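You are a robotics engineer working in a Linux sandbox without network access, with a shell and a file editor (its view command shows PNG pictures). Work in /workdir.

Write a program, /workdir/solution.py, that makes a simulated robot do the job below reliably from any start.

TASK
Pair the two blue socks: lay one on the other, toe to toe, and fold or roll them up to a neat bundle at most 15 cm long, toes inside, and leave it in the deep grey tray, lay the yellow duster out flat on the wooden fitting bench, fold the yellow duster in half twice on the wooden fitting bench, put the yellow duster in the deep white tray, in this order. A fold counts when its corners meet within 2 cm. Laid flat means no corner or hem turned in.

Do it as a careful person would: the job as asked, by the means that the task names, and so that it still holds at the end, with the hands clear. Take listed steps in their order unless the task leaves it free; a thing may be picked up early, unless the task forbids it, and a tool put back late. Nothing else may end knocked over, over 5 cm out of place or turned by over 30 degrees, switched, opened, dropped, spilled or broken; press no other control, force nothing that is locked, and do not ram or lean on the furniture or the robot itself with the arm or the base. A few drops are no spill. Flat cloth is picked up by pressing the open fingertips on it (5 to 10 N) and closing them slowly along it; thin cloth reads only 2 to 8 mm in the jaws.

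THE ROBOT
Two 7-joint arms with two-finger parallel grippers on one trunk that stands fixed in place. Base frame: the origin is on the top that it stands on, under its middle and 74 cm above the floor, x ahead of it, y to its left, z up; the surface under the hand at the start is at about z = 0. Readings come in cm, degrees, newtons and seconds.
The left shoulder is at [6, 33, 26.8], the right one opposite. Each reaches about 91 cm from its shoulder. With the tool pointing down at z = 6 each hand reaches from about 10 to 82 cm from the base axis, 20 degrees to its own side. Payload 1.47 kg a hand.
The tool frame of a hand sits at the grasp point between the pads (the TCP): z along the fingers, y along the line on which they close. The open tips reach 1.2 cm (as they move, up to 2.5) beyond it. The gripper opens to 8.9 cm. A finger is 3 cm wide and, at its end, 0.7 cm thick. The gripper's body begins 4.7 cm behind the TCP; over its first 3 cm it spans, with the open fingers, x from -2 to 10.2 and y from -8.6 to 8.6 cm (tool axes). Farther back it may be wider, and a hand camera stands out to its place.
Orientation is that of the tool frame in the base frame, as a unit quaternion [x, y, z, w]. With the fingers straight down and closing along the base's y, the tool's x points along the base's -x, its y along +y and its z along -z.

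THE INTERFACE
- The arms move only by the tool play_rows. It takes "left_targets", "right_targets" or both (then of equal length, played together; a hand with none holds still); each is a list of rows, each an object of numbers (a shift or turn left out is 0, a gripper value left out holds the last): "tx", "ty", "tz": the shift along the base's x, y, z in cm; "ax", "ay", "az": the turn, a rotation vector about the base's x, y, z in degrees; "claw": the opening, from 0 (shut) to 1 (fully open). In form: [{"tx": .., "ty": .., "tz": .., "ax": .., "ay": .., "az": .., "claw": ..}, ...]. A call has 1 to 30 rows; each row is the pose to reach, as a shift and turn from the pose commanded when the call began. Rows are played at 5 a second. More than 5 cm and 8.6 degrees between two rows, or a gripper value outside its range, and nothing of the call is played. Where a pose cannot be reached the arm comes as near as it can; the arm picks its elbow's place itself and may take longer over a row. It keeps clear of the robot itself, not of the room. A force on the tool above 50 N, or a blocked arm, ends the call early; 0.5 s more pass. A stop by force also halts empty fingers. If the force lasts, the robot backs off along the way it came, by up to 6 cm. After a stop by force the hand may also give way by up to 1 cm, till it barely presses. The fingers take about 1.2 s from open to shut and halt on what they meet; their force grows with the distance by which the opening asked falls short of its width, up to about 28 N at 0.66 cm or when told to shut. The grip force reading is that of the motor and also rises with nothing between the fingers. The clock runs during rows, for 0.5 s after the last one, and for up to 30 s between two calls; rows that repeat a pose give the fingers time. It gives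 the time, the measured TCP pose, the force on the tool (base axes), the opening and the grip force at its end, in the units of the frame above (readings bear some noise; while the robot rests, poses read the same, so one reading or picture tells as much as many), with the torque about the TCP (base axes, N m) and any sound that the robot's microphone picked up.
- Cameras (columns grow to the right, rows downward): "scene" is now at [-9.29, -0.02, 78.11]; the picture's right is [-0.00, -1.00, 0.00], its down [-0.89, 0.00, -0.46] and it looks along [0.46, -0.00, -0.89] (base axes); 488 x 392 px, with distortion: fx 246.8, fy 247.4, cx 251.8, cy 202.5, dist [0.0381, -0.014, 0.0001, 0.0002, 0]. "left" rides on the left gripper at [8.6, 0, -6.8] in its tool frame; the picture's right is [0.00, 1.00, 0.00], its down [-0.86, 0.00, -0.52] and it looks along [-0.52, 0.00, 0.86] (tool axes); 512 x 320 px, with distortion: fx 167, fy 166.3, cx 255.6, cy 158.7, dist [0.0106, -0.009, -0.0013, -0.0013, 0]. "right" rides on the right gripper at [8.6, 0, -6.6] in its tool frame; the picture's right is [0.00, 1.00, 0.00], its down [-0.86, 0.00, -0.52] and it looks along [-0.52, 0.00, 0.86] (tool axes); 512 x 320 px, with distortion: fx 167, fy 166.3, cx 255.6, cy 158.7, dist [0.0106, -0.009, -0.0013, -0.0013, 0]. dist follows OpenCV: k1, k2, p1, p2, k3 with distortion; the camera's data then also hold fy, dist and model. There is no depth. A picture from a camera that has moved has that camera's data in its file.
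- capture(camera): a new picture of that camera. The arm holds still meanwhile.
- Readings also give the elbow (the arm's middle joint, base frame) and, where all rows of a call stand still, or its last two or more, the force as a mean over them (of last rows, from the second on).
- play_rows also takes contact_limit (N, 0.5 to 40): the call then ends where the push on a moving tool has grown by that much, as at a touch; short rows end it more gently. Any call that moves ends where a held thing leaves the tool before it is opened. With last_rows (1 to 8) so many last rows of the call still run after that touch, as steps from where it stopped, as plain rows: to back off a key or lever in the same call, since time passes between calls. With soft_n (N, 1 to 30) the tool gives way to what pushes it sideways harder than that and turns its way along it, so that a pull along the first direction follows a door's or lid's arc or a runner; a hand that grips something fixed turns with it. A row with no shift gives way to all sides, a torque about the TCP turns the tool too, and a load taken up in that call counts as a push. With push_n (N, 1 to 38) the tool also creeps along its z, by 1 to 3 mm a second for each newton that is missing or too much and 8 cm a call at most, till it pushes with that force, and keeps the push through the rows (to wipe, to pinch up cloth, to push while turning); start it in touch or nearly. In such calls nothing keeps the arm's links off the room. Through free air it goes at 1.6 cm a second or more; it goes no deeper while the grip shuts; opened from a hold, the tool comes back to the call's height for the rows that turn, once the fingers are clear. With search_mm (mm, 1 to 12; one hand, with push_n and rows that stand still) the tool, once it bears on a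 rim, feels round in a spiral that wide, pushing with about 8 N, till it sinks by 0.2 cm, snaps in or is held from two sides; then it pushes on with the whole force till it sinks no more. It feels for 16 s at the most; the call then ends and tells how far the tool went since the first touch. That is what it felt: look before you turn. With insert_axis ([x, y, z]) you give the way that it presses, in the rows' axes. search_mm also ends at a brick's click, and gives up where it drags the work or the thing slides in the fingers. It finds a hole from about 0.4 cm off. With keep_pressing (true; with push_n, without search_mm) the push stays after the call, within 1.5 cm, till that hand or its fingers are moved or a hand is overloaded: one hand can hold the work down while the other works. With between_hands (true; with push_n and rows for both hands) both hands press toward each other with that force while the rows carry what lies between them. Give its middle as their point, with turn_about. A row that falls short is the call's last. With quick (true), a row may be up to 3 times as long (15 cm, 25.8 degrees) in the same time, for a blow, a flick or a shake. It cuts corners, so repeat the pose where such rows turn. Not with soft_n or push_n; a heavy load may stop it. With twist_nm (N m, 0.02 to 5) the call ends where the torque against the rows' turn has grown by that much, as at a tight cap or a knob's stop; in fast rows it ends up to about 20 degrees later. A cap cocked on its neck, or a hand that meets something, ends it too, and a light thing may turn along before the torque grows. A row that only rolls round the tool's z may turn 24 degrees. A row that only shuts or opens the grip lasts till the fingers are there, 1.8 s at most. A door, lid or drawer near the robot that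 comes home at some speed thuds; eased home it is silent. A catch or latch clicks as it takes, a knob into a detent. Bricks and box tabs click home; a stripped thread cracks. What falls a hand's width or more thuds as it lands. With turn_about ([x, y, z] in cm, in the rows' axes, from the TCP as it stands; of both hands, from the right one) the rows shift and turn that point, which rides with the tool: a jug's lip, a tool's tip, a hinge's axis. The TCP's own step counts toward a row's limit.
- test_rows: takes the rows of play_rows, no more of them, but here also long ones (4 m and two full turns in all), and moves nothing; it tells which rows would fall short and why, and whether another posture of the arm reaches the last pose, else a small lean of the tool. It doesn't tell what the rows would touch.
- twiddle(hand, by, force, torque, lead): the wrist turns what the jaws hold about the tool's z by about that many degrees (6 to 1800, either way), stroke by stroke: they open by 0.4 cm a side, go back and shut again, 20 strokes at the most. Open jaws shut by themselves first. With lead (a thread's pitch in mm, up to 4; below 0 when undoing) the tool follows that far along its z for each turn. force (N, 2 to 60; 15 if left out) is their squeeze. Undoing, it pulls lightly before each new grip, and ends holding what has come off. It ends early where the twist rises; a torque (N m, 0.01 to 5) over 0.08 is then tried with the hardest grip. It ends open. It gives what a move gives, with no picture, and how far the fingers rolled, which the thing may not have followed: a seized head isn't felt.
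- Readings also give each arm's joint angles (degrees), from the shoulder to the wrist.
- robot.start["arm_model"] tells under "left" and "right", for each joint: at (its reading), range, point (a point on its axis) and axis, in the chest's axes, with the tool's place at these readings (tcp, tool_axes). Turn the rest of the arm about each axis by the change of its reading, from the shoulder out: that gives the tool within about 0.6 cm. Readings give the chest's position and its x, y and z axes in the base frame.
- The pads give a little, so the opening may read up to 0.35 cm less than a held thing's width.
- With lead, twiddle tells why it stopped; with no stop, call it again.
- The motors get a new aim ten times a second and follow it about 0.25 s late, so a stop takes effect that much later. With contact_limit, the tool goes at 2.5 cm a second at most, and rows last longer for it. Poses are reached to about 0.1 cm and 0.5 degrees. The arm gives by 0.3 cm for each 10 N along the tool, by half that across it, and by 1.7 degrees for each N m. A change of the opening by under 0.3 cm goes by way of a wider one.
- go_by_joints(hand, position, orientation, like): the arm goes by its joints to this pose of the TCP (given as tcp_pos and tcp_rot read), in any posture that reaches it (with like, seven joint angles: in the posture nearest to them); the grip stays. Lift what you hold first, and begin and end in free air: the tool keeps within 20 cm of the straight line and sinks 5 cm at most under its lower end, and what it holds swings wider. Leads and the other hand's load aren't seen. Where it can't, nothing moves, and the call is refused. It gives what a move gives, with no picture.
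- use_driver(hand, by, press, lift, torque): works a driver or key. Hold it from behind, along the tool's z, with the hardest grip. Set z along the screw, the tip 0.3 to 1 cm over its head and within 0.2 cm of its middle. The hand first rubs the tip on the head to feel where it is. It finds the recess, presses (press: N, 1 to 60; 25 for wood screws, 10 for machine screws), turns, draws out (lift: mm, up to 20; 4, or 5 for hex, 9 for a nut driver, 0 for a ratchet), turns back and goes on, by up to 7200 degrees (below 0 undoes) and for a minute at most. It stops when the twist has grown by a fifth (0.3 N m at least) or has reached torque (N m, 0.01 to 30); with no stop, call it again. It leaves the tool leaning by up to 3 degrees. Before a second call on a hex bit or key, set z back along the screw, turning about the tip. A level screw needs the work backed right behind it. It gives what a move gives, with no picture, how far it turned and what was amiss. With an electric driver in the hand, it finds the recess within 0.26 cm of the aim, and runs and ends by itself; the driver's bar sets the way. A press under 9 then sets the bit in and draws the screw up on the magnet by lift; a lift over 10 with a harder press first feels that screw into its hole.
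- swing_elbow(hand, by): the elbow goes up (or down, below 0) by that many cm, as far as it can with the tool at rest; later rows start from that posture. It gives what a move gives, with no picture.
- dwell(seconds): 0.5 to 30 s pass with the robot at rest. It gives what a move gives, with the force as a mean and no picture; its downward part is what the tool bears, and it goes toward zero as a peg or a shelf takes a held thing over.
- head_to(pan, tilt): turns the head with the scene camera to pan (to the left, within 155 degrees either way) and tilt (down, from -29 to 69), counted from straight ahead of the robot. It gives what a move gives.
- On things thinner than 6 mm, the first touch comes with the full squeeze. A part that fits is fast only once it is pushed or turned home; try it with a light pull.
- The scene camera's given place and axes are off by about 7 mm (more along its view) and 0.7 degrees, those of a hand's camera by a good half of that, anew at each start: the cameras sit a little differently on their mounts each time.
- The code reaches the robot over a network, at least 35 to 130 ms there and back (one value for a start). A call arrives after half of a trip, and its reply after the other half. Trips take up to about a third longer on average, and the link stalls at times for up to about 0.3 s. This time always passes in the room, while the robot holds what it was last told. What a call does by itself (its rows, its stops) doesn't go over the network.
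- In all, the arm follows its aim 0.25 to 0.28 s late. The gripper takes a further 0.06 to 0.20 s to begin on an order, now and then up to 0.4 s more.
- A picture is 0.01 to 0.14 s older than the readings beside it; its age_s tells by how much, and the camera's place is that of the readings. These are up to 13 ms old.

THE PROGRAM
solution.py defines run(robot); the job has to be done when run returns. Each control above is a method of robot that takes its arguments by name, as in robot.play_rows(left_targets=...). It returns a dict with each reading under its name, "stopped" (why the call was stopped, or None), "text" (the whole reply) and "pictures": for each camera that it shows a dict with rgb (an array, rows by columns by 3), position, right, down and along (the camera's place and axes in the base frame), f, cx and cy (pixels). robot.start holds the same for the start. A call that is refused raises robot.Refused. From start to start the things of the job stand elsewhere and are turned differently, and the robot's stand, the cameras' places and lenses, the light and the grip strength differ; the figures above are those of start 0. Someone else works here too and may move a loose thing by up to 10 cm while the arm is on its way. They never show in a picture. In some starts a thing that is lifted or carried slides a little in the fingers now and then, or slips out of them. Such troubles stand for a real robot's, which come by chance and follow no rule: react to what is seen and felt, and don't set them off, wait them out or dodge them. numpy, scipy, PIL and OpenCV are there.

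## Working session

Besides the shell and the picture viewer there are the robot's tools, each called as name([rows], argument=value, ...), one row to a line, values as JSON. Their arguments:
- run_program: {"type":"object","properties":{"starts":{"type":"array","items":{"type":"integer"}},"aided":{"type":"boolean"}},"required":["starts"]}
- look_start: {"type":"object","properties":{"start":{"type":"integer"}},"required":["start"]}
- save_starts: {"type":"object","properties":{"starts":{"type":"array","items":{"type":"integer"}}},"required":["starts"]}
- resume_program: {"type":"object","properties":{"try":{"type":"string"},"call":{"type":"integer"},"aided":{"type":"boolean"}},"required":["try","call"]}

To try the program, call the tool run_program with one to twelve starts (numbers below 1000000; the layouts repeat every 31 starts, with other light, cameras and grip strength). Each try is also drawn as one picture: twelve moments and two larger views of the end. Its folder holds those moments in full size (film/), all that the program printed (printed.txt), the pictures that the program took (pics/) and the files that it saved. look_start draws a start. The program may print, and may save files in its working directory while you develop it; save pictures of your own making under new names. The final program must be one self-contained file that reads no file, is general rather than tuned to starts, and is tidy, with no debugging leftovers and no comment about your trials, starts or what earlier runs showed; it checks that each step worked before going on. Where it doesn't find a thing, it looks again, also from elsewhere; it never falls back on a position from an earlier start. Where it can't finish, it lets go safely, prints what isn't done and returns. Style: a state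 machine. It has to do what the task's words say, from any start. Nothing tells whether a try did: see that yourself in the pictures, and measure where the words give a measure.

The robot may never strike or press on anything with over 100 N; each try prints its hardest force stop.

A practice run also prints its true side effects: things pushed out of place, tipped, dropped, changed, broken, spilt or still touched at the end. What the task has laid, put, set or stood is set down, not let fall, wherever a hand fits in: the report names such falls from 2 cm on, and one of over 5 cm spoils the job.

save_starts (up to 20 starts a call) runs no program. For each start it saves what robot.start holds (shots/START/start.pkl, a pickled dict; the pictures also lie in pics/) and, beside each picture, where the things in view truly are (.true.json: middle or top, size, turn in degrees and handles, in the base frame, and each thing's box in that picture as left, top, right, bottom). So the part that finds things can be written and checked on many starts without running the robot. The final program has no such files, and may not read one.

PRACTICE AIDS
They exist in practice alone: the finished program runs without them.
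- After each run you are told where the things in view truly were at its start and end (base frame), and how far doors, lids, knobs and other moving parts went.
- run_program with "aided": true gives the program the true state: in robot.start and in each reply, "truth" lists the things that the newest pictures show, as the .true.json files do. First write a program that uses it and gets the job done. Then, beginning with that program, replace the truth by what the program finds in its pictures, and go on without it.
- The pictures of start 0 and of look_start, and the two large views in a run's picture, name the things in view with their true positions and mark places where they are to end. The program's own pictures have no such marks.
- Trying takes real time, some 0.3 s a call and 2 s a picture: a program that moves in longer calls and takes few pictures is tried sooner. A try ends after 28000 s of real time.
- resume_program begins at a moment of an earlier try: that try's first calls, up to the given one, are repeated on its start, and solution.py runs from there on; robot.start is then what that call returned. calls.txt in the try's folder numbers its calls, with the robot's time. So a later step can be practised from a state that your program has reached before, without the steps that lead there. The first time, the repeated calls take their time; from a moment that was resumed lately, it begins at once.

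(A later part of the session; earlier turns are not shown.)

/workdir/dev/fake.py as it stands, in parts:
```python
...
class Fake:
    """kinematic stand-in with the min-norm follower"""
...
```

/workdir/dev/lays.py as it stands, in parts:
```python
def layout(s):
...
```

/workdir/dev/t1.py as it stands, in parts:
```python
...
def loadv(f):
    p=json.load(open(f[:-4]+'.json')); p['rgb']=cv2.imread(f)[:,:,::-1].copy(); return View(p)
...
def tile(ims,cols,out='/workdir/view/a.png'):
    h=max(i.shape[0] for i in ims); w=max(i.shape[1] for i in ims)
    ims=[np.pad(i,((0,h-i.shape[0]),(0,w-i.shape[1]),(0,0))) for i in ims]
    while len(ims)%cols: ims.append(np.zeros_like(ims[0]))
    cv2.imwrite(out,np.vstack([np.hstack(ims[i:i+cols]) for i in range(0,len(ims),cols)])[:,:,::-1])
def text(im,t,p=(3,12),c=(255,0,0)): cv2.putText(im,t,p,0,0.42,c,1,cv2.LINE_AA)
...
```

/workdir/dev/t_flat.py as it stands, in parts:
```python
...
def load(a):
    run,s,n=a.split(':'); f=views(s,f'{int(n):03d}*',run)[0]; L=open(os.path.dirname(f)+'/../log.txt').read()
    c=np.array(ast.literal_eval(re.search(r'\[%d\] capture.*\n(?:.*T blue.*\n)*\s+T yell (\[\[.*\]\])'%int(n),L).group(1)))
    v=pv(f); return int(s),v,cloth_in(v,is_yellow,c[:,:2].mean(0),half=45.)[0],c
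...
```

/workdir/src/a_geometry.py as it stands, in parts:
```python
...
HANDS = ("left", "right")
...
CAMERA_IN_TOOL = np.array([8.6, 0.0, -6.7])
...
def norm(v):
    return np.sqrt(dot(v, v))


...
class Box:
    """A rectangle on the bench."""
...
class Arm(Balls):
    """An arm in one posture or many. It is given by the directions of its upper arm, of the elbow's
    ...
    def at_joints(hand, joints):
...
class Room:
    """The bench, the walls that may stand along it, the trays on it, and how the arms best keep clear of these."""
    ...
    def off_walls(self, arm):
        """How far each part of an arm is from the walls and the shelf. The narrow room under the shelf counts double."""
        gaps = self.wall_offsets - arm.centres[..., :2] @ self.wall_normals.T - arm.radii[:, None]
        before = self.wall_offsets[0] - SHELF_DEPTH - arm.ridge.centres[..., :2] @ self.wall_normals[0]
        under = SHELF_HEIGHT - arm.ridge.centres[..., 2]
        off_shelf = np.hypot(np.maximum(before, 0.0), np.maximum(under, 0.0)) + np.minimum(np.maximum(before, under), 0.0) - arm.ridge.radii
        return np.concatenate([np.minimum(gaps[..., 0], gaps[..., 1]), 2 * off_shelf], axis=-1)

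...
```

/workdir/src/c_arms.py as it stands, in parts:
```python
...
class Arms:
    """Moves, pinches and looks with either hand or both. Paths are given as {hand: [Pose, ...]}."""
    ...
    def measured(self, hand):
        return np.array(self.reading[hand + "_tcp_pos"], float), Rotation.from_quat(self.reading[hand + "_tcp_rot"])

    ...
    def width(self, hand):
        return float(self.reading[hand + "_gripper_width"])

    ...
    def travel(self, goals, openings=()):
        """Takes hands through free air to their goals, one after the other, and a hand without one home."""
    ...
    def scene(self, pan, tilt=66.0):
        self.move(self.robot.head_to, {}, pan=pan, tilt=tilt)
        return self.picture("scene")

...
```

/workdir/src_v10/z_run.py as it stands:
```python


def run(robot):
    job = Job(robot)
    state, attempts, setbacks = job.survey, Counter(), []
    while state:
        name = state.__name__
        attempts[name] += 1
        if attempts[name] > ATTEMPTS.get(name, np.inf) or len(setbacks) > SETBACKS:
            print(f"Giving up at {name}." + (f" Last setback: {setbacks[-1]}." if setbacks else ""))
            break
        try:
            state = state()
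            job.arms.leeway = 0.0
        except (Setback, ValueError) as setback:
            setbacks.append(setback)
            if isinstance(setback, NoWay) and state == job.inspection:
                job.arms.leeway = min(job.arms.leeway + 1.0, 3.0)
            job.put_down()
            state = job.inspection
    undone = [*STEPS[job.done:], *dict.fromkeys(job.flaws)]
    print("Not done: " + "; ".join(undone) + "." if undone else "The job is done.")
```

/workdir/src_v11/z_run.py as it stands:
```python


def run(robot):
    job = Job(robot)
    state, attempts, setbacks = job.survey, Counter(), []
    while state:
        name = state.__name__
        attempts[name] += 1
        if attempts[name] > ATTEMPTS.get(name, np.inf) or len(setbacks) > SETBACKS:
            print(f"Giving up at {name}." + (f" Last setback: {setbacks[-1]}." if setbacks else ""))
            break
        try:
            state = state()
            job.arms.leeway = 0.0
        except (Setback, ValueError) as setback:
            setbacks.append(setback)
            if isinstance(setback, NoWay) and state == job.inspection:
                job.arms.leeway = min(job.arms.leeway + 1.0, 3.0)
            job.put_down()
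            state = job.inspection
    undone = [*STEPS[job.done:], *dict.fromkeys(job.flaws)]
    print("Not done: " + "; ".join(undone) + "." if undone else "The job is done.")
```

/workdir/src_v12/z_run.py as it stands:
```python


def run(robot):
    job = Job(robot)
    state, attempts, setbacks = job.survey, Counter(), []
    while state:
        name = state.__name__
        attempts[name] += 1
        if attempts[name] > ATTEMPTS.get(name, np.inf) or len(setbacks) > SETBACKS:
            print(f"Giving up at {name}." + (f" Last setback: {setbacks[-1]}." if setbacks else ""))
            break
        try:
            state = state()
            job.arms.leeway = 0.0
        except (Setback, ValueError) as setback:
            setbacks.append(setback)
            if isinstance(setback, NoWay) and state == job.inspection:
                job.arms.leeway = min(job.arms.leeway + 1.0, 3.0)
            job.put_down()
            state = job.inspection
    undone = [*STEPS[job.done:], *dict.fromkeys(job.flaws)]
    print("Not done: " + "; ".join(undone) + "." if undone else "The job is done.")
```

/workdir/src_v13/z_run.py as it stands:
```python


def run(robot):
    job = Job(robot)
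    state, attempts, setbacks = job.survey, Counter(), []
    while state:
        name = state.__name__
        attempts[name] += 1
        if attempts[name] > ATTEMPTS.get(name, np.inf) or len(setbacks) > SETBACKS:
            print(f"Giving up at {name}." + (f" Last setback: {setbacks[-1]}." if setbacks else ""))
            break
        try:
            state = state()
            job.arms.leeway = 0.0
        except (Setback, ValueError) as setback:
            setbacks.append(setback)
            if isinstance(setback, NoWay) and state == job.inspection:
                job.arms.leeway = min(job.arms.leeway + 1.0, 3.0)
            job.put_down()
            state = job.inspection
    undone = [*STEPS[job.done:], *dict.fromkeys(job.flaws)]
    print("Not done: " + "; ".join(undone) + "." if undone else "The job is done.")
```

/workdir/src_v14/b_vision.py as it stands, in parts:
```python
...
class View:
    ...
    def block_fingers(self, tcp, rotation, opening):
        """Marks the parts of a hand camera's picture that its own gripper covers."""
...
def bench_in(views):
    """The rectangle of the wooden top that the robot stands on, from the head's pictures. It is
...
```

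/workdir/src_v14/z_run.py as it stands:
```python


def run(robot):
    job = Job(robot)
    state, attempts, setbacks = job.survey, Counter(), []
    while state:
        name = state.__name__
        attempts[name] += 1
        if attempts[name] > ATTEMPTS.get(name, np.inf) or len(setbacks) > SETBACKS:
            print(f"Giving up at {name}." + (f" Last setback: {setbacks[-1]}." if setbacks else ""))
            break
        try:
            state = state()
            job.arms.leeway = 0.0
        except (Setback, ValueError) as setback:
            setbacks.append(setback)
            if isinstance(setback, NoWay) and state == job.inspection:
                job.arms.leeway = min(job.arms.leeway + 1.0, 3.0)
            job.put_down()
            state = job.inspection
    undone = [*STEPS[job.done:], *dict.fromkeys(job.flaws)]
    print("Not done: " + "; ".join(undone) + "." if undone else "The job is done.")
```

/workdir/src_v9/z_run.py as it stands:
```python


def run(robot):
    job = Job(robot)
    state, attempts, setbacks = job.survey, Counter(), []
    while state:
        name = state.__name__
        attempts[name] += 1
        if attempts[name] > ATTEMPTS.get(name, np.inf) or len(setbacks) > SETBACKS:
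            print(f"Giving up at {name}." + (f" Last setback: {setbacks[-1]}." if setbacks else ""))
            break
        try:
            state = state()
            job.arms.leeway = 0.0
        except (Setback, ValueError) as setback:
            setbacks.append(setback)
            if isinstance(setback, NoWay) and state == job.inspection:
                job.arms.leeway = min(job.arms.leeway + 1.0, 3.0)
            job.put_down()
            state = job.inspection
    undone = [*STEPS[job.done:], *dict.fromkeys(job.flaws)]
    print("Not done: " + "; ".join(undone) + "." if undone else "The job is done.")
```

```bash
cd /workdir; head -5 dev/kin.py; cat > dev/t_replay.py <<'EOF'
exec(open('/workdir/dev/t1.py').read()); exec(open('/workdir/dev/lays.py').read()); exec(open('/workdir/src/z_run.py').read())
exec(open('/workdir/dev/fake.py').read().split('\n',1)[1])
run_,s=sys.argv[1],int(sys.argv[2]); R=layout(s%31)
pics=[f for f in sorted(glob.glob(f'/workdir/runs/{run_}_start{s}/pics/*.png')) if '/000_' not in f]
class Rep(Fake):
    n=0; state=''
    def head_to(s,**k): s.n+=1; return dict(s.r,stopped=None)
    def capture(s,camera):
        s.n+=1; f=pics.pop(0); p=json.load(open(f[:-4]+'.json')); p['rgb']=cv2.imread(f)[:,:,::-1].copy()
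        if camera!='scene':
            h=f.split('_')[-1][:-4]; rot=Rotation.from_quat(s.r[camera+'_tcp_rot']); tip=np.array(s.r[camera+'_tcp_pos'])
            d=norm(tip+rot.apply(CAMERA_IN_TOOL)-p['position'])
            if d>1.0 or h!=camera: print('  SYNC',s.n,f[-13:],camera,round(d,1))
        return {'pictures':{camera:p}}
    def watch(s,hand,Q):
        a=Arm.at_joints(hand,Q); g=R.wall_offsets-a.centres[...,:2]@R.wall_normals.T-a.radii[:,None]; o=R.off_walls(a)[...,len(a.radii):]
        if g.min()<1.0 or o.min()<2:
            i=np.unravel_index(g.argmin(),g.shape); print(s.n+1,s.what,hand,'wall',i[-1],'part',i[-2],'step',i[0],round(g.min(),1),'shelf %.1f'%(o.min()/2),np.round(Q[0]),np.round(Q[-1]))
    def go_by_joints(s,**k): s.what='J'; r=Fake.go_by_joints(s,**k); s.n+=1; return r
    def play_rows(s,**k):
        s.what='P'; r=Fake.play_rows(s,**k); s.n+=1
        for h in HANDS:
            if h+'_targets' in k: s.r[h+'_tcp_pos']=list(np.array(s.r[h+'_tcp_pos']))
        return r
import os
st=[x for x in map(int,os.listdir('/workdir/shots')) if x%31==s%31][0]
Arms.correct=lambda s,v,h:v.block_fingers(*s.measured(h),s.width(h))
F=Rep(st,False); F.room=R
for name in('survey','inspect_socks','inspect_duster','stack_socks','drag_duster','spread_duster','fold_in_half','fold_in_quarter','stow_duster'):
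    def wrapf(f,name=name):
        def g(J):
            print('==',name,F.n); r=f(J)
            if name=='survey': print(J.room.bench,J.room.wall_offsets,R.wall_offsets,J.room.swivel)
            return r
        g.__name__=name; return g
    setattr(Job,name,wrapf(getattr(Job,name)))
try: run(F)
except IndexError: print('out of pictures')
EOF
time python dev/t_replay.py 047 1005 2>&1 | cut -c1-200 | tail -90
```

```text
exec(open('/workdir/dev/t1.py').read()); exec(open('/workdir/dev/lays.py').read())
import re,os
M=pickle.load(open('/workdir/shots/0/start.pkl','rb'))['arm_model']
def fk(hand,q):
    m=M[hand]; P=np.array(m['point'])+[0,0,26.8]; A=np.array(m['axis']); tcp=np.array(m['tcp'])+[0,0,26.8]; T=np.array(m['tool_axes']).T
== survey 0
  SYNC 11 011_scene.png left 108.8
  SYNC 13 013_scene.png left 72.0
  SYNC 15 015_scene.png left 69.5
  SYNC 17 /020_left.png left 27.5
  SYNC 19 /023_left.png left 10.2
  SYNC 21 /028_left.png left 97.7
  SYNC 23 /033_left.png left 36.6
  SYNC 25 /037_left.png left 6.5
  SYNC 27 /041_left.png left 27.4
  SYNC 29 /046_left.png left 67.3
== survey 29
38 J left wall 0 part 8 step 9 0.7 shelf 6.6 [-15. -29.  -0. 160.  -0.  49.   0.] [51. 32.  0. 74. -0. 53. -0.]
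  SYNC 39 /082_left.png left 124.7
40 J left wall 0 part 8 step 4 3.7 shelf 0.5 [51. 32.  0. 74. -0. 53. -0.] [-15. -38.   0. 143.  -0.  75. -73.]
  SYNC 42 /098_left.png left 42.2
  SYNC 45 /102_left.png left 73.6
  SYNC 48 /116_left.png left 57.2
50 J left wall 0 part 10 step 7 8.4 shelf 0.6 [-15. -21.   0. 130.  -0.  71. -93.] [ 53.  10.   0.  96.   9.  46. -31.]
  SYNC 51 /120_left.png left 102.9
  SYNC 53 /133_left.png left 91.7
  SYNC 56 /136_left.png left 59.1
  SYNC 59 /141_left.png left 48.4
  SYNC 62 /150_left.png left 122.3
  SYNC 64 /159_left.png left 114.4
== survey 64
71 J left wall 0 part 8 step 7 -6.0 shelf 6.7 [46. 31.  0. 76. -0. 53. -0.] [-15.   3.  -0. 129.   0.  47.   0.]
73 J right wall 1 part 6 step 14 -4.7 shelf 20.5 [-38. -34.  40. 160.  28.  51. -21.] [-10. -27.   0. 161.   0.  46.   0.]
74 J right wall 1 part 1 step 4 -5.4 shelf 14.1 [-10. -27.   0. 161.   0.  46.   0.] [ 45.  17.   0. 111.   0.  52.  15.]
75 J right wall 0 part 8 step 14 -9.7 shelf 6.2 [ 45.  17.   0. 111.   0.  52.  15.] [32. 36. -0. 67. -7. 58. 29.]
  SYNC 76 /180_left.png right 44.5
78 J right wall 0 part 8 step 0 -9.7 shelf 6.2 [32. 36. -0. 67. -7. 58. 29.] [ 45.  17.  -0. 111.   0.  52.  15.]
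79 J right wall 1 part 1 step 10 -5.4 shelf 14.1 [ 45.  17.  -0. 111.   0.  52.  15.] [-10. -27.   0. 161.   0.  46.   0.]
  SYNC 80 /188_left.png left 64.2
82 J right wall 1 part 1 step 14 -16.0 shelf 17.6 [-10. -27.   0. 161.   0.  46.   0.] [ 77. -46.  -0. 150.  -8.  65.  35.]
  SYNC 83 189_right.png right 27.4
84 J right wall 1 part 1 step 0 -16.0 shelf 2.2 [ 77. -46.  -0. 150.  -8.  65.  35.] [ 16.  10.  -0. 101.   0.  56.   0.]
  SYNC 85 /209_left.png right 40.9
86 J right wall 1 part 1 step 14 -6.8 shelf 3.7 [ 16.  10.  -0. 101.   0.  56.   0.] [ 71. -24.  -0. 136.  -8.  57.  33.]
  SYNC 87 /216_left.png right 26.1
89 J left wall 0 part 8 step 14 -11.2 shelf 3.3 [-15. -11.  -0. 145.   0.  46.  27.] [ 23.  35.  -0.  63. -11.  74.  55.]
90 J right wall 1 part 1 step 5 -8.4 shelf 15.3 [ 71. -24.  -0. 136.  -8.  57.  33.] [-10. -27.   0. 161.   0.  46.   0.]
  SYNC 91 217_right.png left 32.3
92 J left wall 0 part 8 step 0 -11.2 shelf 0.2 [ 23.  35.  -0.  63. -11.  74.  55.] [-15. -21.   0. 130.  -0.  71. -35.]
  SYNC 94 /238_left.png left 49.4
Box(centre=array([28.27, 30.28]), angle=np.float64(132.67725913050495), size=array([134.,  78.])) [80.31 63.9 ] [68.5 42.5] {'left': np.float64(-0.0), 'right': np.float64(-0.0)}
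== inspect_socks 94
  SYNC 96 /243_left.png left 48.1
  SYNC 105 /263_left.png left 53.1
  SYNC 107 /266_left.png left 75.6
  SYNC 116 /285_left.png left 34.8
== inspect_socks 116
  SYNC 118 /289_left.png left 81.4
  SYNC 127 /309_left.png left 27.1
out of pictures
real	0m26.770s
user	0m23.840s
sys	0m2.976s
```

```bash
cd /workdir; sed -n '/^def bench_in/,/^def /p' src/b_vision.py; sed -n '/^class Surfaces/,/^def /p' src/b_vision.py | head -40; python - <<'EOF'
exec(open('/workdir/dev/t1.py').read()); exec(open('/workdir/dev/lays.py').read())
for s in range(1000,1012):
    fs=[f for f in sorted(glob.glob(f'/workdir/runs/047_start{s}/pics/*scene.png')) if '/000_' not in f]
    print(s,layout(s%31).bench.centre,[ (lambda b:None if b is None else (b.centre,round(b.angle,1)))(bench_in([loadv(f) for f in fs[i:i+3]])) for i in range(0,len(fs),3)])
fs=[f for f in sorted(glob.glob(f'/workdir/runs/047_start1005/pics/*scene.png')) if '/000_' not in f]
tile([cv2.imread(f)[:,:,::-1] for f in fs],3)
EOF
head -20 runs/047_start1005/calls.txt
```

```text
def bench_in(views):
    """The rectangle of the wooden top that the robot stands on, from the head's pictures. It is
    fitted to the wood's edges together with the error in the camera's mounting."""
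    grid = Grid((20.0, 10.0), 115.0, 0.5)
    woods = [ndimage.binary_opening(Surfaces(view, grid, 0.0).wood, iterations=3) for view in views]
    parts = grid.blobs(ndimage.binary_dilation(np.any(woods, axis=0), iterations=4), 3000.0)
    if not parts:
        return None
    rough = Box.around(grid.points[parts[0] & np.any(woods, axis=0)])
    rays = []
    for view, wood in zip(views, woods):
        edge = grid.points[ndimage.binary_dilation(~wood) & wood & ndimage.binary_erosion(view.from_above(grid, 0.0)[1], iterations=3)]
        edge = edge[np.abs(rough.distance(edge)) < 9.0][::3]
        rays.append((np.c_[edge, np.zeros(len(edge))] - view.position) @ view.axes.T)

    def misfit(x, tolerance):
        bench, shift, twist = Box(x[:2], x[2], BENCH_SIZE), x[3:6], Rotation.from_rotvec(x[6:], degrees=True)
        parts = [x[3:] * tolerance * 0.4] * 8
        for view, local in zip(views, rays):
            origin, ray = view.position + shift @ view.axes, twist.apply(local) @ view.axes
            parts.append(bench.distance(origin[:2] - ray[:, :2] * origin[2] / ray[:, 2:]))
        return np.concatenate(parts)

    x = np.r_[rough.centre, rough.angle, np.zeros(6)]
    for tolerance in (4.0, 2.0, 1.0):
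        x = least_squares(misfit, x, loss="arctan", f_scale=tolerance, args=(tolerance,)).x
    return Box(x[:2], x[2], BENCH_SIZE)


def tray_gone(view, tray):
class Surfaces:
    """Where a level plane in a picture shows cloth, wood, or something grey or white."""

    def __init__(self, view, grid, z):
        colours, seen = view.from_above(grid, z)
        self.cloth = ndimage.binary_dilation(seen & (is_yellow(colours) | is_blue(colours)), iterations=round(1.0 / grid.cell))
        bare = seen & ~self.cloth & (colours.max(axis=-1) > 30)
        self.warmth = np.log(colours[..., 0] / colours[..., 2])
        self.brightness = colours[..., 1]
        self.wood = bare & (self.warmth > max(np.percentile(np.r_[self.warmth[bare], 0.5], 88), 0.45) - 0.3)
        self.plain = bare & ~self.wood


def bench_in(views):
1000 [34.5 -0.5] [(array([33.52, -0.11]), np.float64(90.7))]
1001 [34.5 -0.5] [(array([33.51, -0.01]), np.float64(90.5))]
1002 [24.   3.5] [(array([23.45,  3.62]), np.float64(45.2))]
1003 [34.5 -0.5] [(array([33.25, -0.05]), np.float64(89.8))]
1004 [24.   3.5] [(array([23.28,  3.23]), np.float64(44.9))]
1005 [29.5 24.5] [(array([28.61, 24.15]), np.float64(89.7)), (array([28.64, 23.92]), np.float64(89.6))]
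1006 [34.5 19.5] [(array([33.16, 19.44]), np.float64(89.5))]
1007 [34.5 -0.5] [(array([33.55, -0.85]), np.float64(89.8))]
1008 [29.5 24.5] [(array([28.61, 24.2 ]), np.float64(90.1))]
1009 [29.5 24.5] [(array([28.7 , 24.11]), np.float64(90.1))]
1010 [34.5 -0.5] [(array([33.49, -0.03]), np.float64(90.5))]
1011 [34.5 -0.5] [(array([33.18,  0.16]), np.float64(89.7))]
1 2.1 s head_to
2 2.2 s capture
3 4.9 s head_to
4 5.0 s capture
5 6.9 s head_to
6 6.9 s capture
7 10.8 s go_by_joints
8 14.3 s go_by_joints
9 16.2 s head_to
10 16.3 s capture
11 19.0 s head_to
12 19.1 s capture
13 21.0 s head_to
14 21.1 s capture
15 24.1 s go_by_joints
16 26.7 s go_by_joints
17 27.5 s go_by_joints
18 27.6 s capture
19 30.8 s go_by_joints
20 31.5 s go_by_joints
```

View /workdir/view/a.png

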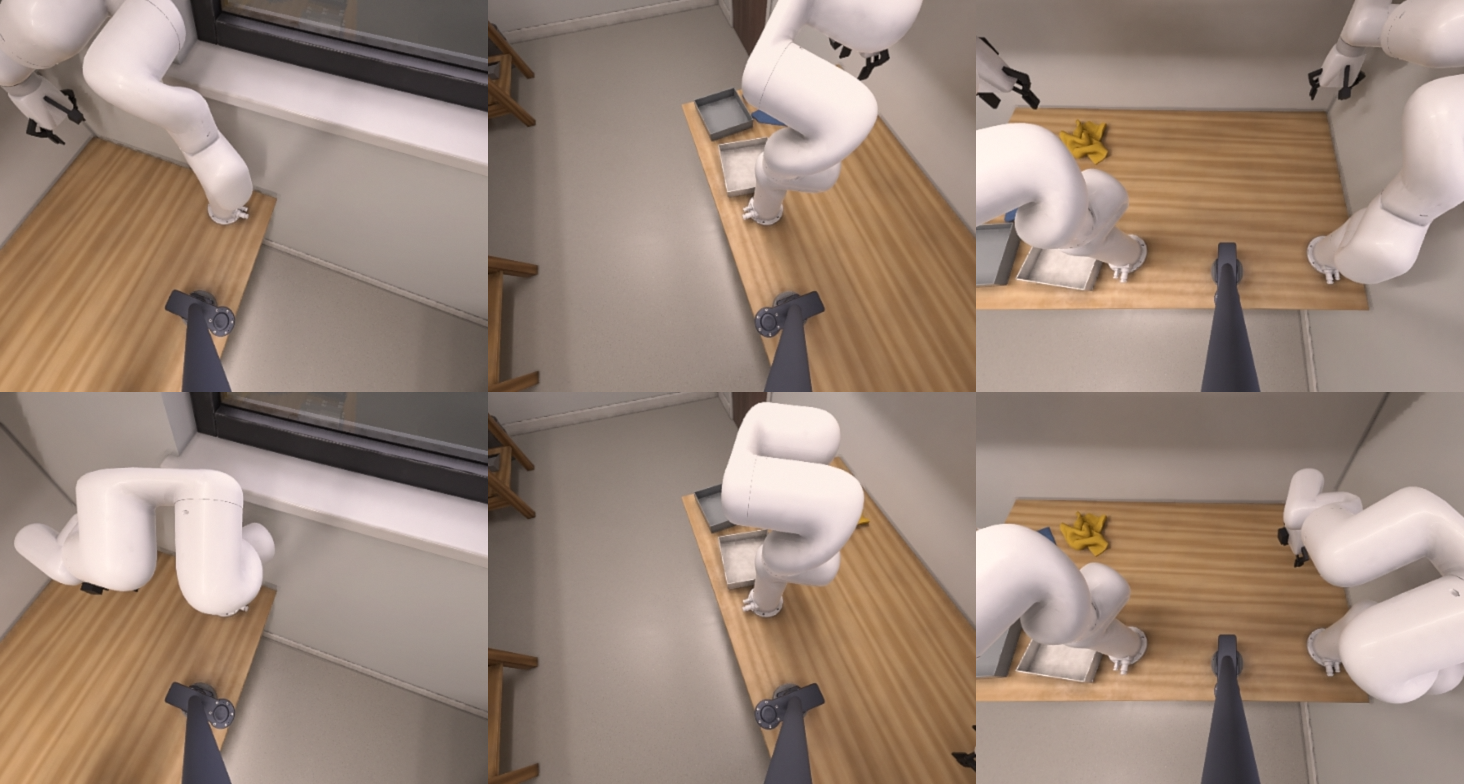

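save_starts(starts=[1005,1008,1009,1001,1004,1000])

```text
shots/1005: start.pkl, pics/000_scene.true.json, pics/000_right.true.json, pics/000_left.true.json
shots/1008: start.pkl, pics/000_scene.true.json, pics/000_right.true.json, pics/000_left.true.json
shots/1009: start.pkl, pics/000_scene.true.json, pics/000_right.true.json, pics/000_left.true.json
shots/1001: start.pkl, pics/000_scene.true.json, pics/000_right.true.json, pics/000_left.true.json
shots/1004: start.pkl, pics/000_scene.true.json, pics/000_right.true.json, pics/000_left.true.json
shots/1000: start.pkl, pics/000_scene.true.json, pics/000_right.true.json, pics/000_left.true.json
```

```bash
cd /workdir; sed -i "s/^st=\[x.*/st=s/" dev/t_replay.py; timeout 25 python -u dev/t_replay.py 047 1005 2>&1 | cut -c1-200 | head -12; sed -n '/    def cramp/,/    def route/p' src/a_geometry.py; cat > dev/t_first.py <<'EOF'
exec(open('/workdir/dev/t1.py').read()); exec(open('/workdir/dev/lays.py').read())
exec(open('/workdir/dev/fake.py').read().split('\n',1)[1])
import os
class Rep(Fake):
    def watch(s,hand,Q):
        if hand=='right':
            a=Arm.at_joints(hand,Q); g=R.wall_offsets[1]-a.centres[...,:2]@R.wall_normals[1]-a.radii
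            print('   ',np.round(Q[0]),np.round(Q[-1]),'gap',g.min(-1).round(1),g.argmin(-1))
for s in sorted(map(int,os.listdir('/workdir/shots'))):
    R=layout(s%31)
    if R.wall_offsets[1]>45: continue
    F=Rep(s,False); F.room=R; A=Arms(F); A.room=Room(Box(R.bench.centre-[0.9,0.35],R.bench.angle,R.bench.size)); print(s,s%31,'elbow',F.start['right_elbow'],'tcp',F.start['right_tcp_pos']); A.travel({})
EOF
python dev/t_first.py
```

```text
== survey 0
8 J right wall 1 part 1 step 0 -2.0 shelf 7.2 [ 56.   8. -58. 114.   8.  62. 174.] [ 165.   39. -135.  159.   31.   56.   53.]
  SYNC 11 011_scene.png left 108.8
  SYNC 13 013_scene.png left 72.0
  SYNC 15 015_scene.png left 69.5
  SYNC 17 /020_left.png left 27.5
  SYNC 19 /023_left.png left 10.2
  SYNC 21 /028_left.png left 97.7
  SYNC 23 /033_left.png left 36.6
  SYNC 25 /037_left.png left 6.5
  SYNC 27 /041_left.png left 27.4
  SYNC 29 /046_left.png left 67.3
    def cramp(self, hand, starts, ends, other):
        """How cramped moves by the joints are: near zero for a short one through free air."""
        arm = Arm.at_joints(hand, sweep(starts, ends))
        first, last = arm.tip[..., :1, :], arm.tip[..., -1:, :]
        bow, gaps = norm(arm.tip - sweep(first[..., 0, :], last[..., 0, :])), arm.gap(other)
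        sag = np.maximum(np.minimum(first, last)[..., 2] - 3.0, CLEAR - 2.0) - arm.tip[..., 2]
        others = np.stack([1.0 - self.off_robot(arm), 2.5 - gaps, (8.0 - gaps) / 30, (bow - 16.0) / 2, sag], -1)
        lacks = np.maximum(np.concatenate([1.0 - self.off_walls(arm), others], -1), 0.0)
        beyond_ends = np.maximum(lacks - sweep(lacks[..., 0, :], lacks[..., -1, :]), 0.0)
        return (beyond_ends + lacks / 4).sum(axis=(-1, -2)) + np.abs(ends - starts).max(axis=-1) / 400

    def stops(self, hand, z, roll):
        """Roomy postures by way of which an arm may travel."""
        bearings = SIGN[hand] * np.arange(-90.0, 61.0, 15.0)
        bearing, reach, swivel = (v.ravel() for v in np.meshgrid(bearings, np.arange(29.0, 70.0, 8.0), (-30.0, 0.0, 30.0)))
        arm = Arm.at_pose(hand, Pose(SHOULDER[hand][:2] + reach[:, None] * unit(bearing), z, bearing + roll), swivel)
        sets = arm.joints()
        return sets[(self.clearance(arm) > 0.5) & (in_range(sets) > 4.0)]

    def route(self, hand, start, ends, other):
2 2 elbow [15.72, -24.04, 53.64] tcp [45.88, 6.06, 25.95]
    [  40.   16.    5.   91.   -1.   73. -135.] [ 80.  42. -47.  87.  32.  66. -96.] gap [ 3.5  4.   4.5  5.   5.5  6.1  6.6  7.2  7.7  8.3  8.8  9.4  9.9 10.4 10.8] [0 0 0 0 0 0 0 0 0 0 0 0 0 0 0]
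    [ 80.  42. -47.  87.  32.  66. -96.] [ 142.   34. -140.  160.   28.   51.  -21.] gap [10.8 10.8 10.8 10.6 10.4 10.2  9.9  9.5  9.1  8.7  8.2  7.7  5.2  3.1  1.5] [0 0 0 0 0 0 0 0 0 0 0 0 9 9 9]
5 5 elbow [23.9, -39.73, 49.62] tcp [32.04, 1.12, 34.12]
    [146. -43. -64. 106. -38.  95. -95.] [160. -29. -94. 128. -34.  56. -33.] gap [16.5 16.7 16.8 16.9 17.  17.2 17.2 17.3 17.4 17.5 17.5 17.6 17.6 17.7 17.7] [0 0 0 0 0 0 0 0 0 0 0 0 0 0 0]
    [160. -29. -94. 128. -34.  56. -33.] [ 170.   30. -112.  144.   34.   54.  -83.] gap [17.7 17.3 16.9 16.5 16.  15.5 15.  14.5 13.9 13.3 12.7 12.  11.4 10.8 10.1] [0 0 0 0 0 0 0 0 0 0 0 0 0 0 0]
    [ 170.   30. -112.  144.   34.   54.  -83.] [ 157.   34. -140.  160.   28.   51.  -21.] gap [10.1 10.2 10.3 10.3 10.4 10.5 10.6 10.7 10.8 10.9 10.9 11.  11.1 11.2 10.9] [0 0 0 0 0 0 0 0 0 0 0 0 0 1 1]
6 6 elbow [16.56, -22.87, 52.92] tcp [45.46, 8.64, 28.57]
    [  43.   19.    5.   82.   -2.   78. -132.] [ 142.   34. -140.  160.   28.   51.  -21.] gap [4.2 4.8 5.5 6.  6.5 7.  7.4 7.6 7.8 7.8 7.7 7.5 5.5 3.2 1.5] [0 0 0 0 0 0 0 0 0 0 0 0 9 9 9]
13 13 elbow [13.62, -21.35, 53.11] tcp [54.94, -33.01, 29.87]
    [-102.  -26.   87.  102.   27.   81.  160.] [-55. -29.  94. 128.  34.  56.  45.] gap [1.5 4.  6.4 7.7 7.7 7.8 7.7 7.7 7.7 7.6 7.5 7.3 7.2 7.  6.8] [10  6  6  0  0  0  0  0  0  0  0  0  0  0  0]
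    [-55. -29.  94. 128.  34.  56.  45.] [-38. -34.  40. 160.  28.  51. -21.] gap [6.8 6.8 6.7 6.7 6.7 6.6 6.6 6.5 6.5 6.4 6.3 6.2 4.7 3.  1.5] [0 0 0 0 0 0 0 0 0 0 0 0 9 9 9]
16 16 elbow [11.29, -26.83, 55.6] tcp [38.7, 5.89, 27.91]
    [  46.    6.    4.  102.   -0.   73. -130.] [ 95.  42. -47.  87.  32.  66. -94.] gap [ 1.8  2.4  3.   3.7  4.4  5.1  5.8  6.6  7.3  8.   8.7  9.3  9.9 10.5 11. ] [0 0 0 0 0 0 0 0 0 0 0 0 0 0 0]
    [ 95.  42. -47.  87.  32.  66. -94.] [ 142.   34. -140.  160.   28.   51.  -21.] gap [11.  10.8 10.6 10.3 10.   9.7  9.4  9.   8.6  8.2  7.8  7.4  6.5  3.7  1.5] [0 0 0 0 0 0 0 0 0 0 0 0 9 9 9]
17 17 elbow [14.64, -26.05, 54.54] tcp [46.18, 2.48, 32.59]
    [  36.   12.    6.   87.   -1.   82. -138.] [ 142.   34. -140.  160.   28.   51.  -21.] gap [2.5 3.1 3.8 4.4 5.1 5.7 6.2 6.7 7.  7.2 7.3 7.2 4.9 2.9 1.5] [0 0 0 0 0 0 0 0 0 0 0 0 9 9 9]
22 22 elbow [14.22, -27.42, 54.88] tcp [46.31, 0.61, 23.78]
    [  27.   10.   14.  103.   -3.   67. -138.] [ 80.  42. -47.  87.  32.  66. -98.] gap [ 1.9  2.4  2.9  3.5  4.1  4.8  5.4  6.1  6.8  7.6  8.3  8.9  9.6 10.2 10.8] [0 0 0 0 0 0 0 0 0 0 0 0 0 0 0]
    [ 80.  42. -47.  87.  32.  66. -98.] [ 142.   34. -140.  160.   28.   51.  -21.] gap [10.8 10.8 10.8 10.6 10.4 10.2  9.9  9.5  9.1  8.7  8.2  7.7  5.2  3.1  1.5] [0 0 0 0 0 0 0 0 0 0 0 0 9 9 9]
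23 23 elbow [16.71, -22.76, 52.89] tcp [45.48, 8.52, 28.39]
    [  43.   19.    4.   83.   -1.   78. -133.] [ 142.   34. -140.  160.   28.   51.  -21.] gap [4.2 4.8 5.4 6.  6.5 7.  7.3 7.6 7.8 7.8 7.7 7.5 5.4 3.1 1.5] [0 0 0 0 0 0 0 0 0 0 0 0 9 9 9]
27 27 elbow [20.23, -26.76, 51.97] tcp [53.4, 0.35, 23.82]
    [  16.   23.   24.   88.   -9.   72. -139.] [ 80.  42. -47.  87.  32.  66. -98.] gap [19.8 20.3 20.8 21.3 21.7 22.1 22.5 22.8 23.  23.2 23.3 23.4 23.3 23.2 23. ] [0 0 0 0 0 0 0 0 0 0 0 0 0 0 0]
    [ 80.  42. -47.  87.  32.  66. -98.] [ 157.   34. -140.  160.   28.   51.  -21.] gap [23.  22.3 21.6 20.8 19.9 19.1 18.2 17.3 16.4 15.5 14.6 13.7 12.9 12.1 10.9] [0 0 0 0 0 0 0 0 0 0 0 0 0 0 1]
29 29 elbow [10.91, -27.49, 55.72] tcp [38.83, 4.91, 31.93]
    [  45.    4.    4.   97.   -0.   79. -131.] [ 95.  42. -47.  87.  32.  66. -94.] gap [ 1.5  2.1  2.7  3.4  4.1  4.9  5.6  6.4  7.1  7.9  8.6  9.2  9.9 10.4 11. ] [0 0 0 0 0 0 0 0 0 0 0 0 0 0 0]
    [ 95.  42. -47.  87.  32.  66. -94.] [ 142.   34. -140.  160.   28.   51.  -21.] gap [11.  10.8 10.6 10.3 10.   9.7  9.4  9.   8.6  8.2  7.8  7.4  6.5  3.7  1.5] [0 0 0 0 0 0 0 0 0 0 0 0 9 9 9]
33 2 elbow [10.85, -27.47, 55.38] tcp [38.86, 4.71, 30.86]
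    [  45.    4.    4.   99.   -0.   77. -131.] [ 95.  42. -47.  87.  32.  66. -94.] gap [ 1.5  2.1  2.7  3.4  4.1  4.8  5.6  6.3  7.1  7.8  8.5  9.2  9.9 10.4 11. ] [0 0 0 0 0 0 0 0 0 0 0 0 0 0 0]
    [ 95.  42. -47.  87.  32.  66. -94.] [ 142.   34. -140.  160.   28.   51.  -21.] gap [11.  10.8 10.6 10.3 10.   9.7  9.4  9.   8.6  8.2  7.8  7.4  6.5  3.7  1.5] [0 0 0 0 0 0 0 0 0 0 0 0 9 9 9]
36 5 elbow [19.86, -29.36, 52.87] tcp [53.28, -3.56, 21.49]
    [   4.   20.   33.   97.  -12.   67. -140.] [ 62.  57. -36.  53.  30.  77. -92.] gap [18.6 19.3 20.1 20.9 21.7 22.5 23.3 24.  24.7 25.3 25.8 26.2 26.6 26.9 27. ] [0 0 0 0 0 0 0 0 0 0 0 0 0 0 0]
    [ 62.  57. -36.  53.  30.  77. -92.] [ 157.   34. -140.  160.   28.   51.  -21.] gap [27.  26.2 25.3 24.3 23.1 21.9 20.6 19.3 18.  16.7 15.5 14.3 13.2 12.2 10.9] [0 0 0 0 0 0 0 0 0 0 0 0 0 0 1]
44 13 elbow [13.54, -30.06, 55.71] tcp [54.96, -32.99, 21.65]
    [ 53.   7. -55. 114.   7.  62. 175.] [ 165.   39. -135.  159.   31.   56.   54.] gap [-2.4 -0.8  0.8  2.5  4.1  5.6  6.2  6.5  6.7  6.6  6.4  5.9  5.2  4.3  3.2] [1 1 1 1 1 1 0 0 0 0 0 0 0 0 0]
    [ 165.   39. -135.  159.   31.   56.   54.] [ 142.   34. -140.  160.   28.   51.  -21.] gap [3.2 3.4 3.7 3.9 4.1 4.3 4.6 4.8 5.  5.2 5.  4.2 3.4 2.5 1.5] [0 0 0 0 0 0 0 0 0 0 6 6 6 9 9]
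47 16 elbow [15.29, -25.71, 54.46] tcp [46.13, 3.96, 27.37]
    [  36.   13.    7.   93.   -2.   74. -136.] [ 80.  42. -47.  87.  32.  66. -97.] gap [ 2.8  3.3  3.8  4.4  5.   5.6  6.2  6.8  7.4  8.   8.6  9.2  9.8 10.3 10.8] [0 0 0 0 0 0 0 0 0 0 0 0 0 0 0]
    [ 80.  42. -47.  87.  32.  66. -97.] [ 142.   34. -140.  160.   28.   51.  -21.] gap [10.8 10.8 10.8 10.6 10.4 10.2  9.9  9.5  9.1  8.7  8.2  7.7  5.2  3.1  1.5] [0 0 0 0 0 0 0 0 0 0 0 0 9 9 9]
53 22 elbow [11.35, -27.34, 55.58] tcp [38.75, 5.65, 31.51]
    [  45.    5.    5.   96.   -0.   78. -130.] [ 95.  42. -47.  87.  32.  66. -94.] gap [ 1.7  2.3  2.9  3.6  4.3  5.   5.8  6.5  7.2  7.9  8.6  9.3  9.9 10.5 11. ] [0 0 0 0 0 0 0 0 0 0 0 0 0 0 0]
    [ 95.  42. -47.  87.  32.  66. -94.] [ 142.   34. -140.  160.   28.   51.  -21.] gap [11.  10.8 10.6 10.3 10.   9.7  9.4  9.   8.6  8.2  7.8  7.4  6.5  3.7  1.5] [0 0 0 0 0 0 0 0 0 0 0 0 9 9 9]
58 27 elbow [23.71, -33.77, 50.78] tcp [38.73, 5.87, 30.19]
    [ -20.   35.   92.   96.  -35.   86. -105.] [ 75.   3.   0. 129.  -0.  47. -63.] gap [18.4 19.  19.5 19.8 19.9 19.9 19.8 19.4 19.  18.5 17.9 17.3 16.6 16.  15.4] [0 0 0 0 0 0 0 0 0 0 0 0 0 0 0]
    [ 75.   3.  -0. 129.  -0.  47. -63.] [ 80.  42. -47.  87.  32.  66. -81.] gap [15.4 16.  16.6 17.2 17.8 18.4 19.  19.6 20.1 20.7 21.2 21.7 22.1 22.6 23. ] [0 0 0 0 0 0 0 0 0 0 0 0 0 0 0]
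    [ 80.  42. -47.  87.  32.  66. -81.] [ 157.   34. -140.  160.   28.   51.  -21.] gap [23.  22.3 21.6 20.8 19.9 19.1 18.2 17.3 16.4 15.5 14.6 13.7 12.9 12.1 10.9] [0 0 0 0 0 0 0 0 0 0 0 0 0 0 1]
60 29 elbow [14.46, -27.29, 54.48] tcp [46.27, 1.32, 27.96]
    [  28.   10.   14.   96.   -2.   74. -138.] [ 80.  42. -47.  87.  32.  66. -98.] gap [ 2.   2.5  3.   3.6  4.2  4.8  5.5  6.2  6.9  7.6  8.3  9.   9.6 10.2 10.8] [0 0 0 0 0 0 0 0 0 0 0 0 0 0 0]
    [ 80.  42. -47.  87.  32.  66. -98.] [ 142.   34. -140.  160.   28.   51.  -21.] gap [10.8 10.8 10.8 10.6 10.4 10.2  9.9  9.5  9.1  8.7  8.2  7.7  5.2  3.1  1.5] [0 0 0 0 0 0 0 0 0 0 0 0 9 9 9]
64 2 elbow [11.5, -27.11, 55.41] tcp [38.69, 5.94, 33.44]
    [  46.    6.    5.   92.   -0.   82. -130.] [ 95.  42. -47.  87.  32.  66. -94.] gap [ 1.8  2.4  3.1  3.7  4.4  5.1  5.9  6.6  7.3  8.   8.7  9.3  9.9 10.5 11. ] [0 0 0 0 0 0 0 0 0 0 0 0 0 0 0]
    [ 95.  42. -47.  87.  32.  66. -94.] [ 142.   34. -140.  160.   28.   51.  -21.] gap [11.  10.8 10.6 10.3 10.   9.7  9.4  9.   8.6  8.2  7.8  7.4  6.5  3.7  1.5] [0 0 0 0 0 0 0 0 0 0 0 0 9 9 9]
67 5 elbow [24.43, -35.5, 50.19] tcp [46.27, 0.93, 30.93]
    [ -23.   37.   88.   90.  -37.   89. -114.] [ 75.   3.   0. 129.  -0.  47. -68.] gap [18.1 18.9 19.5 19.9 20.1 20.1 20.  19.7 19.2 18.7 18.1 17.4 16.7 16.  15.4] [0 0 0 0 0 0 0 0 0 0 0 0 0 0 0]
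    [ 75.   3.   0. 129.  -0.  47. -68.] [ 80.  42. -47.  87.  32.  66. -86.] gap [15.4 16.  16.6 17.2 17.8 18.4 19.  19.6 20.1 20.7 21.2 21.7 22.1 22.6 23. ] [0 0 0 0 0 0 0 0 0 0 0 0 0 0 0]
    [ 80.  42. -47.  87.  32.  66. -86.] [ 157.   34. -140.  160.   28.   51.  -21.] gap [23.  22.3 21.6 20.8 19.9 19.1 18.2 17.3 16.4 15.5 14.6 13.7 12.9 12.1 10.9] [0 0 0 0 0 0 0 0 0 0 0 0 0 0 1]
75 13 elbow [2.84, -20.69, 53.66] tcp [43.38, -32.98, 26.26]
    [-57. -31.  47. 130.  23.  74. 159.] [-70. -29.  94. 128.  34.  56.  44.] gap [1.5 3.  4.6 5.2 5.5 6.  6.7 7.6 7.6 7.6 7.7 7.7 7.7 7.7 7.7] [10 10  6  8  8  8  8  0  0  0  0  0  0  0  0]
    [-70. -29.  94. 128.  34.  56.  44.] [-38. -34.  40. 160.  28.  51. -21.] gap [7.7 7.7 7.6 7.6 7.5 7.4 7.3 7.2 7.1 6.9 6.  4.7 3.5 2.4 1.5] [0 0 0 0 0 0 0 0 0 0 9 9 9 9 9]
78 16 elbow [13.59, -27.5, 54.88] tcp [46.26, 0.03, 32.86]
    [  28.    9.   12.   90.   -2.   81. -139.] [ 80.  42. -47.  87.  32.  66. -98.] gap [ 1.8  2.3  2.8  3.4  4.   4.6  5.3  6.   6.8  7.5  8.2  8.9  9.6 10.2 10.8] [0 0 0 0 0 0 0 0 0 0 0 0 0 0 0]
    [ 80.  42. -47.  87.  32.  66. -98.] [ 142.   34. -140.  160.   28.   51.  -21.] gap [10.8 10.8 10.8 10.6 10.4 10.2  9.9  9.5  9.1  8.7  8.2  7.7  5.2  3.1  1.5] [0 0 0 0 0 0 0 0 0 0 0 0 9 9 9]
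91 29 elbow [14.64, -26.51, 54.71] tcp [46.23, 1.65, 23.81]
    [  32.   12.    9.  101.   -2.   67. -138.] [ 80.  42. -47.  87.  32.  66. -98.] gap [ 2.3  2.8  3.4  3.9  4.5  5.1  5.8  6.4  7.1  7.8  8.4  9.1  9.7 10.3 10.8] [0 0 0 0 0 0 0 0 0 0 0 0 0 0 0]
    [ 80.  42. -47.  87.  32.  66. -98.] [ 142.   34. -140.  160.   28.   51.  -21.] gap [10.8 10.8 10.8 10.6 10.4 10.2  9.9  9.5  9.1  8.7  8.2  7.7  5.2  3.1  1.5] [0 0 0 0 0 0 0 0 0 0 0 0 9 9 9]
98 5 elbow [9.02, -18.13, 52.2] tcp [46.2, 2.61, 31.37]
    [  98.   26.  -72.   88.   25.   84. -155.] [ 157.   34. -140.  160.   28.   51.  -21.] gap [18.7 18.4 18.  17.6 17.1 16.7 16.1 15.6 15.  14.5 13.9 13.2 12.6 12.  10.9] [0 0 0 0 0 0 0 0 0 0 0 0 0 0 1]
106 13 elbow [13.93, -21.6, 53.07] tcp [54.98, -32.96, 27.88]
    [-102.  -26.   89.  105.   26.   77.  160.] [-70. -29.  94. 128.  34.  56.  45.] gap [1.5 3.2 4.8 6.3 6.9 7.6 7.7 7.7 7.8 7.8 7.8 7.8 7.8 7.7 7.7] [10  6  6  8  8  8  0  0  0  0  0  0  0  0  0]
    [-70. -29.  94. 128.  34.  56.  45.] [-38. -34.  40. 160.  28.  51. -21.] gap [7.7 7.7 7.6 7.6 7.5 7.4 7.3 7.2 7.1 6.9 6.  4.7 3.5 2.4 1.5] [0 0 0 0 0 0 0 0 0 0 9 9 9 9 9]
250 2 elbow [10.44, -28.5, 55.9] tcp [39.0, 3.38, 32.87]
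    [  43.    2.    5.   98.   -0.   80. -132.] [ 95.  42. -47.  87.  32.  66. -95.] gap [ 1.1  1.7  2.4  3.   3.8  4.5  5.3  6.1  6.9  7.7  8.4  9.1  9.8 10.4 11. ] [0 0 0 0 0 0 0 0 0 0 0 0 0 0 0]
    [ 95.  42. -47.  87.  32.  66. -95.] [ 142.   34. -140.  160.   28.   51.  -21.] gap [11.  10.8 10.6 10.3 10.   9.7  9.4  9.   8.6  8.2  7.8  7.4  6.5  3.7  1.5] [0 0 0 0 0 0 0 0 0 0 0 0 9 9 9]
312 2 elbow [18.27, -25.61, 52.6] tcp [50.17, 2.4, 24.43]
    [  26.   19.   16.   91.   -5.   71. -138.] [ 80.  42. -47.  87.  32.  66. -98.] gap [ 2.9  3.4  3.9  4.5  5.1  5.7  6.3  6.9  7.5  8.1  8.7  9.3  9.9 10.4 10.8] [0 0 0 0 0 0 0 0 0 0 0 0 0 0 0]
    [ 80.  42. -47.  87.  32.  66. -98.] [ 142.   34. -140.  160.   28.   51.  -21.] gap [10.8 10.8 10.8 10.6 10.4 10.2  9.9  9.5  9.1  8.7  8.2  7.7  5.2  3.1  1.5] [0 0 0 0 0 0 0 0 0 0 0 0 9 9 9]
1005 13 elbow [13.62, -29.98, 55.46] tcp [54.97, -33.0, 21.64]
    [ 56.   8. -58. 114.   8.  62. 174.] [ 165.   39. -135.  159.   31.   56.   53.] gap [-2.  -0.4  1.2  2.8  4.3  5.8  6.2  6.5  6.6  6.6  6.3  5.8  5.1  4.2  3.2] [1 1 1 1 1 1 0 0 0 0 0 0 0 0 0]
    [ 165.   39. -135.  159.   31.   56.   53.] [ 142.   34. -140.  160.   28.   51.  -21.] gap [3.2 3.4 3.7 3.9 4.1 4.3 4.6 4.8 5.  5.2 5.  4.2 3.4 2.5 1.5] [0 0 0 0 0 0 0 0 0 0 6 6 6 9 9]
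1008 16 elbow [10.9, -27.85, 55.68] tcp [38.91, 4.29, 34.37]
    [  44.    4.    4.   94.   -0.   83. -131.] [ 95.  42. -47.  87.  32.  66. -94.] gap [ 1.4  2.   2.6  3.3  4.   4.8  5.5  6.3  7.1  7.8  8.5  9.2  9.9 10.4 11. ] [0 0 0 0 0 0 0 0 0 0 0 0 0 0 0]
    [ 95.  42. -47.  87.  32.  66. -94.] [ 142.   34. -140.  160.   28.   51.  -21.] gap [11.  10.8 10.6 10.3 10.   9.7  9.4  9.   8.6  8.2  7.8  7.4  6.5  3.7  1.5] [0 0 0 0 0 0 0 0 0 0 0 0 9 9 9]
1009 17 elbow [18.56, -24.96, 52.71] tcp [50.12, 3.8, 28.37]
    [  29.   20.   14.   82.   -5.   78. -137.] [ 80.  42. -47.  87.  32.  66. -97.] gap [ 3.3  3.8  4.3  4.8  5.4  6.   6.6  7.2  7.7  8.3  8.9  9.4  9.9 10.4 10.8] [0 0 0 0 0 0 0 0 0 0 0 0 0 0 0]
    [ 80.  42. -47.  87.  32.  66. -97.] [ 142.   34. -140.  160.   28.   51.  -21.] gap [10.8 10.8 10.8 10.6 10.4 10.2  9.9  9.5  9.1  8.7  8.2  7.7  5.2  3.1  1.5] [0 0 0 0 0 0 0 0 0 0 0 0 9 9 9]
```

```bash
cd /workdir; grep -n "def project\|def pixels\|def to_pix" -A8 src/b_vision.py | head -30; cat > dev/v_arm.py <<'EOF'
exec(open('/workdir/dev/t1.py').read())
q0=np.array([56.,8,-58,114,8,62,174]); q1=np.array([165.,39,-135,159,31,56,53]); ims=[]
for f,ts in(('002',[0]),('011',[1.0]),('011',[0.8]),('006',[0]),('015',[1.0]),('015',[0.8])):
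    fn=f'/workdir/runs/047_start1005/pics/{f}_scene.png'; v=loadv(fn); im=cv2.imread(fn)[:,:,::-1].copy(); p=json.load(open(fn[:-4]+'.json'))
    def px(P):
        l=(P-np.array(p['position']))@np.array([p['right'],p['down'],p['along']]).T; x=l[:2]/l[2]; r2=x@x; x=x*(1+p['dist'][0]*r2+p['dist'][1]*r2*r2)
        return (int(p['f']*x[0]+p['cx']),int(p['f']*x[1]+p['cy'])),p['f']/l[2]
    a=Arm.at_joints('right',q0+(q1-q0)*ts[0])
    for c,r in zip(a.centres,a.radii):
        u,k=px(c)
        if k>0: cv2.circle(im,u,int(r*k),(255,0,0),1)
    for z in(0,10,20,30,40,50):
        for x in range(-30,70,10):
            u,k=px(np.array([x,-42.5,z]))
            if k>0 and f in('002','011'): cv2.circle(im,u,2,(0,0,255) if x else (0,160,0),-1)
    text(im,f'{f} {ts}'); ims.append(im)
tile(ims,3)
EOF
python dev/v_arm.py
```

```text
56:    def project(self, points):
57-        local = (np.asarray(points, float) - self.position) @ self.axes.T
58-        depth = np.maximum(local[..., 2], 1e-3)
59-        x, y = local[..., 0] / depth, local[..., 1] / depth
60-        k1, k2, p1, p2, k3 = self.lens
61-        r2 = np.minimum(x * x + y * y, 4.5)
62-        gain = 1 + r2 * (k1 + r2 * (k2 + r2 * k3))
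63-        bent = np.stack([x * gain + 2 * p1 * x * y + p2 * (r2 + 2 * x * x),
64-                         y * gain + p1 * (r2 + 2 * y * y) + 2 * p2 * x * y], -1)
```

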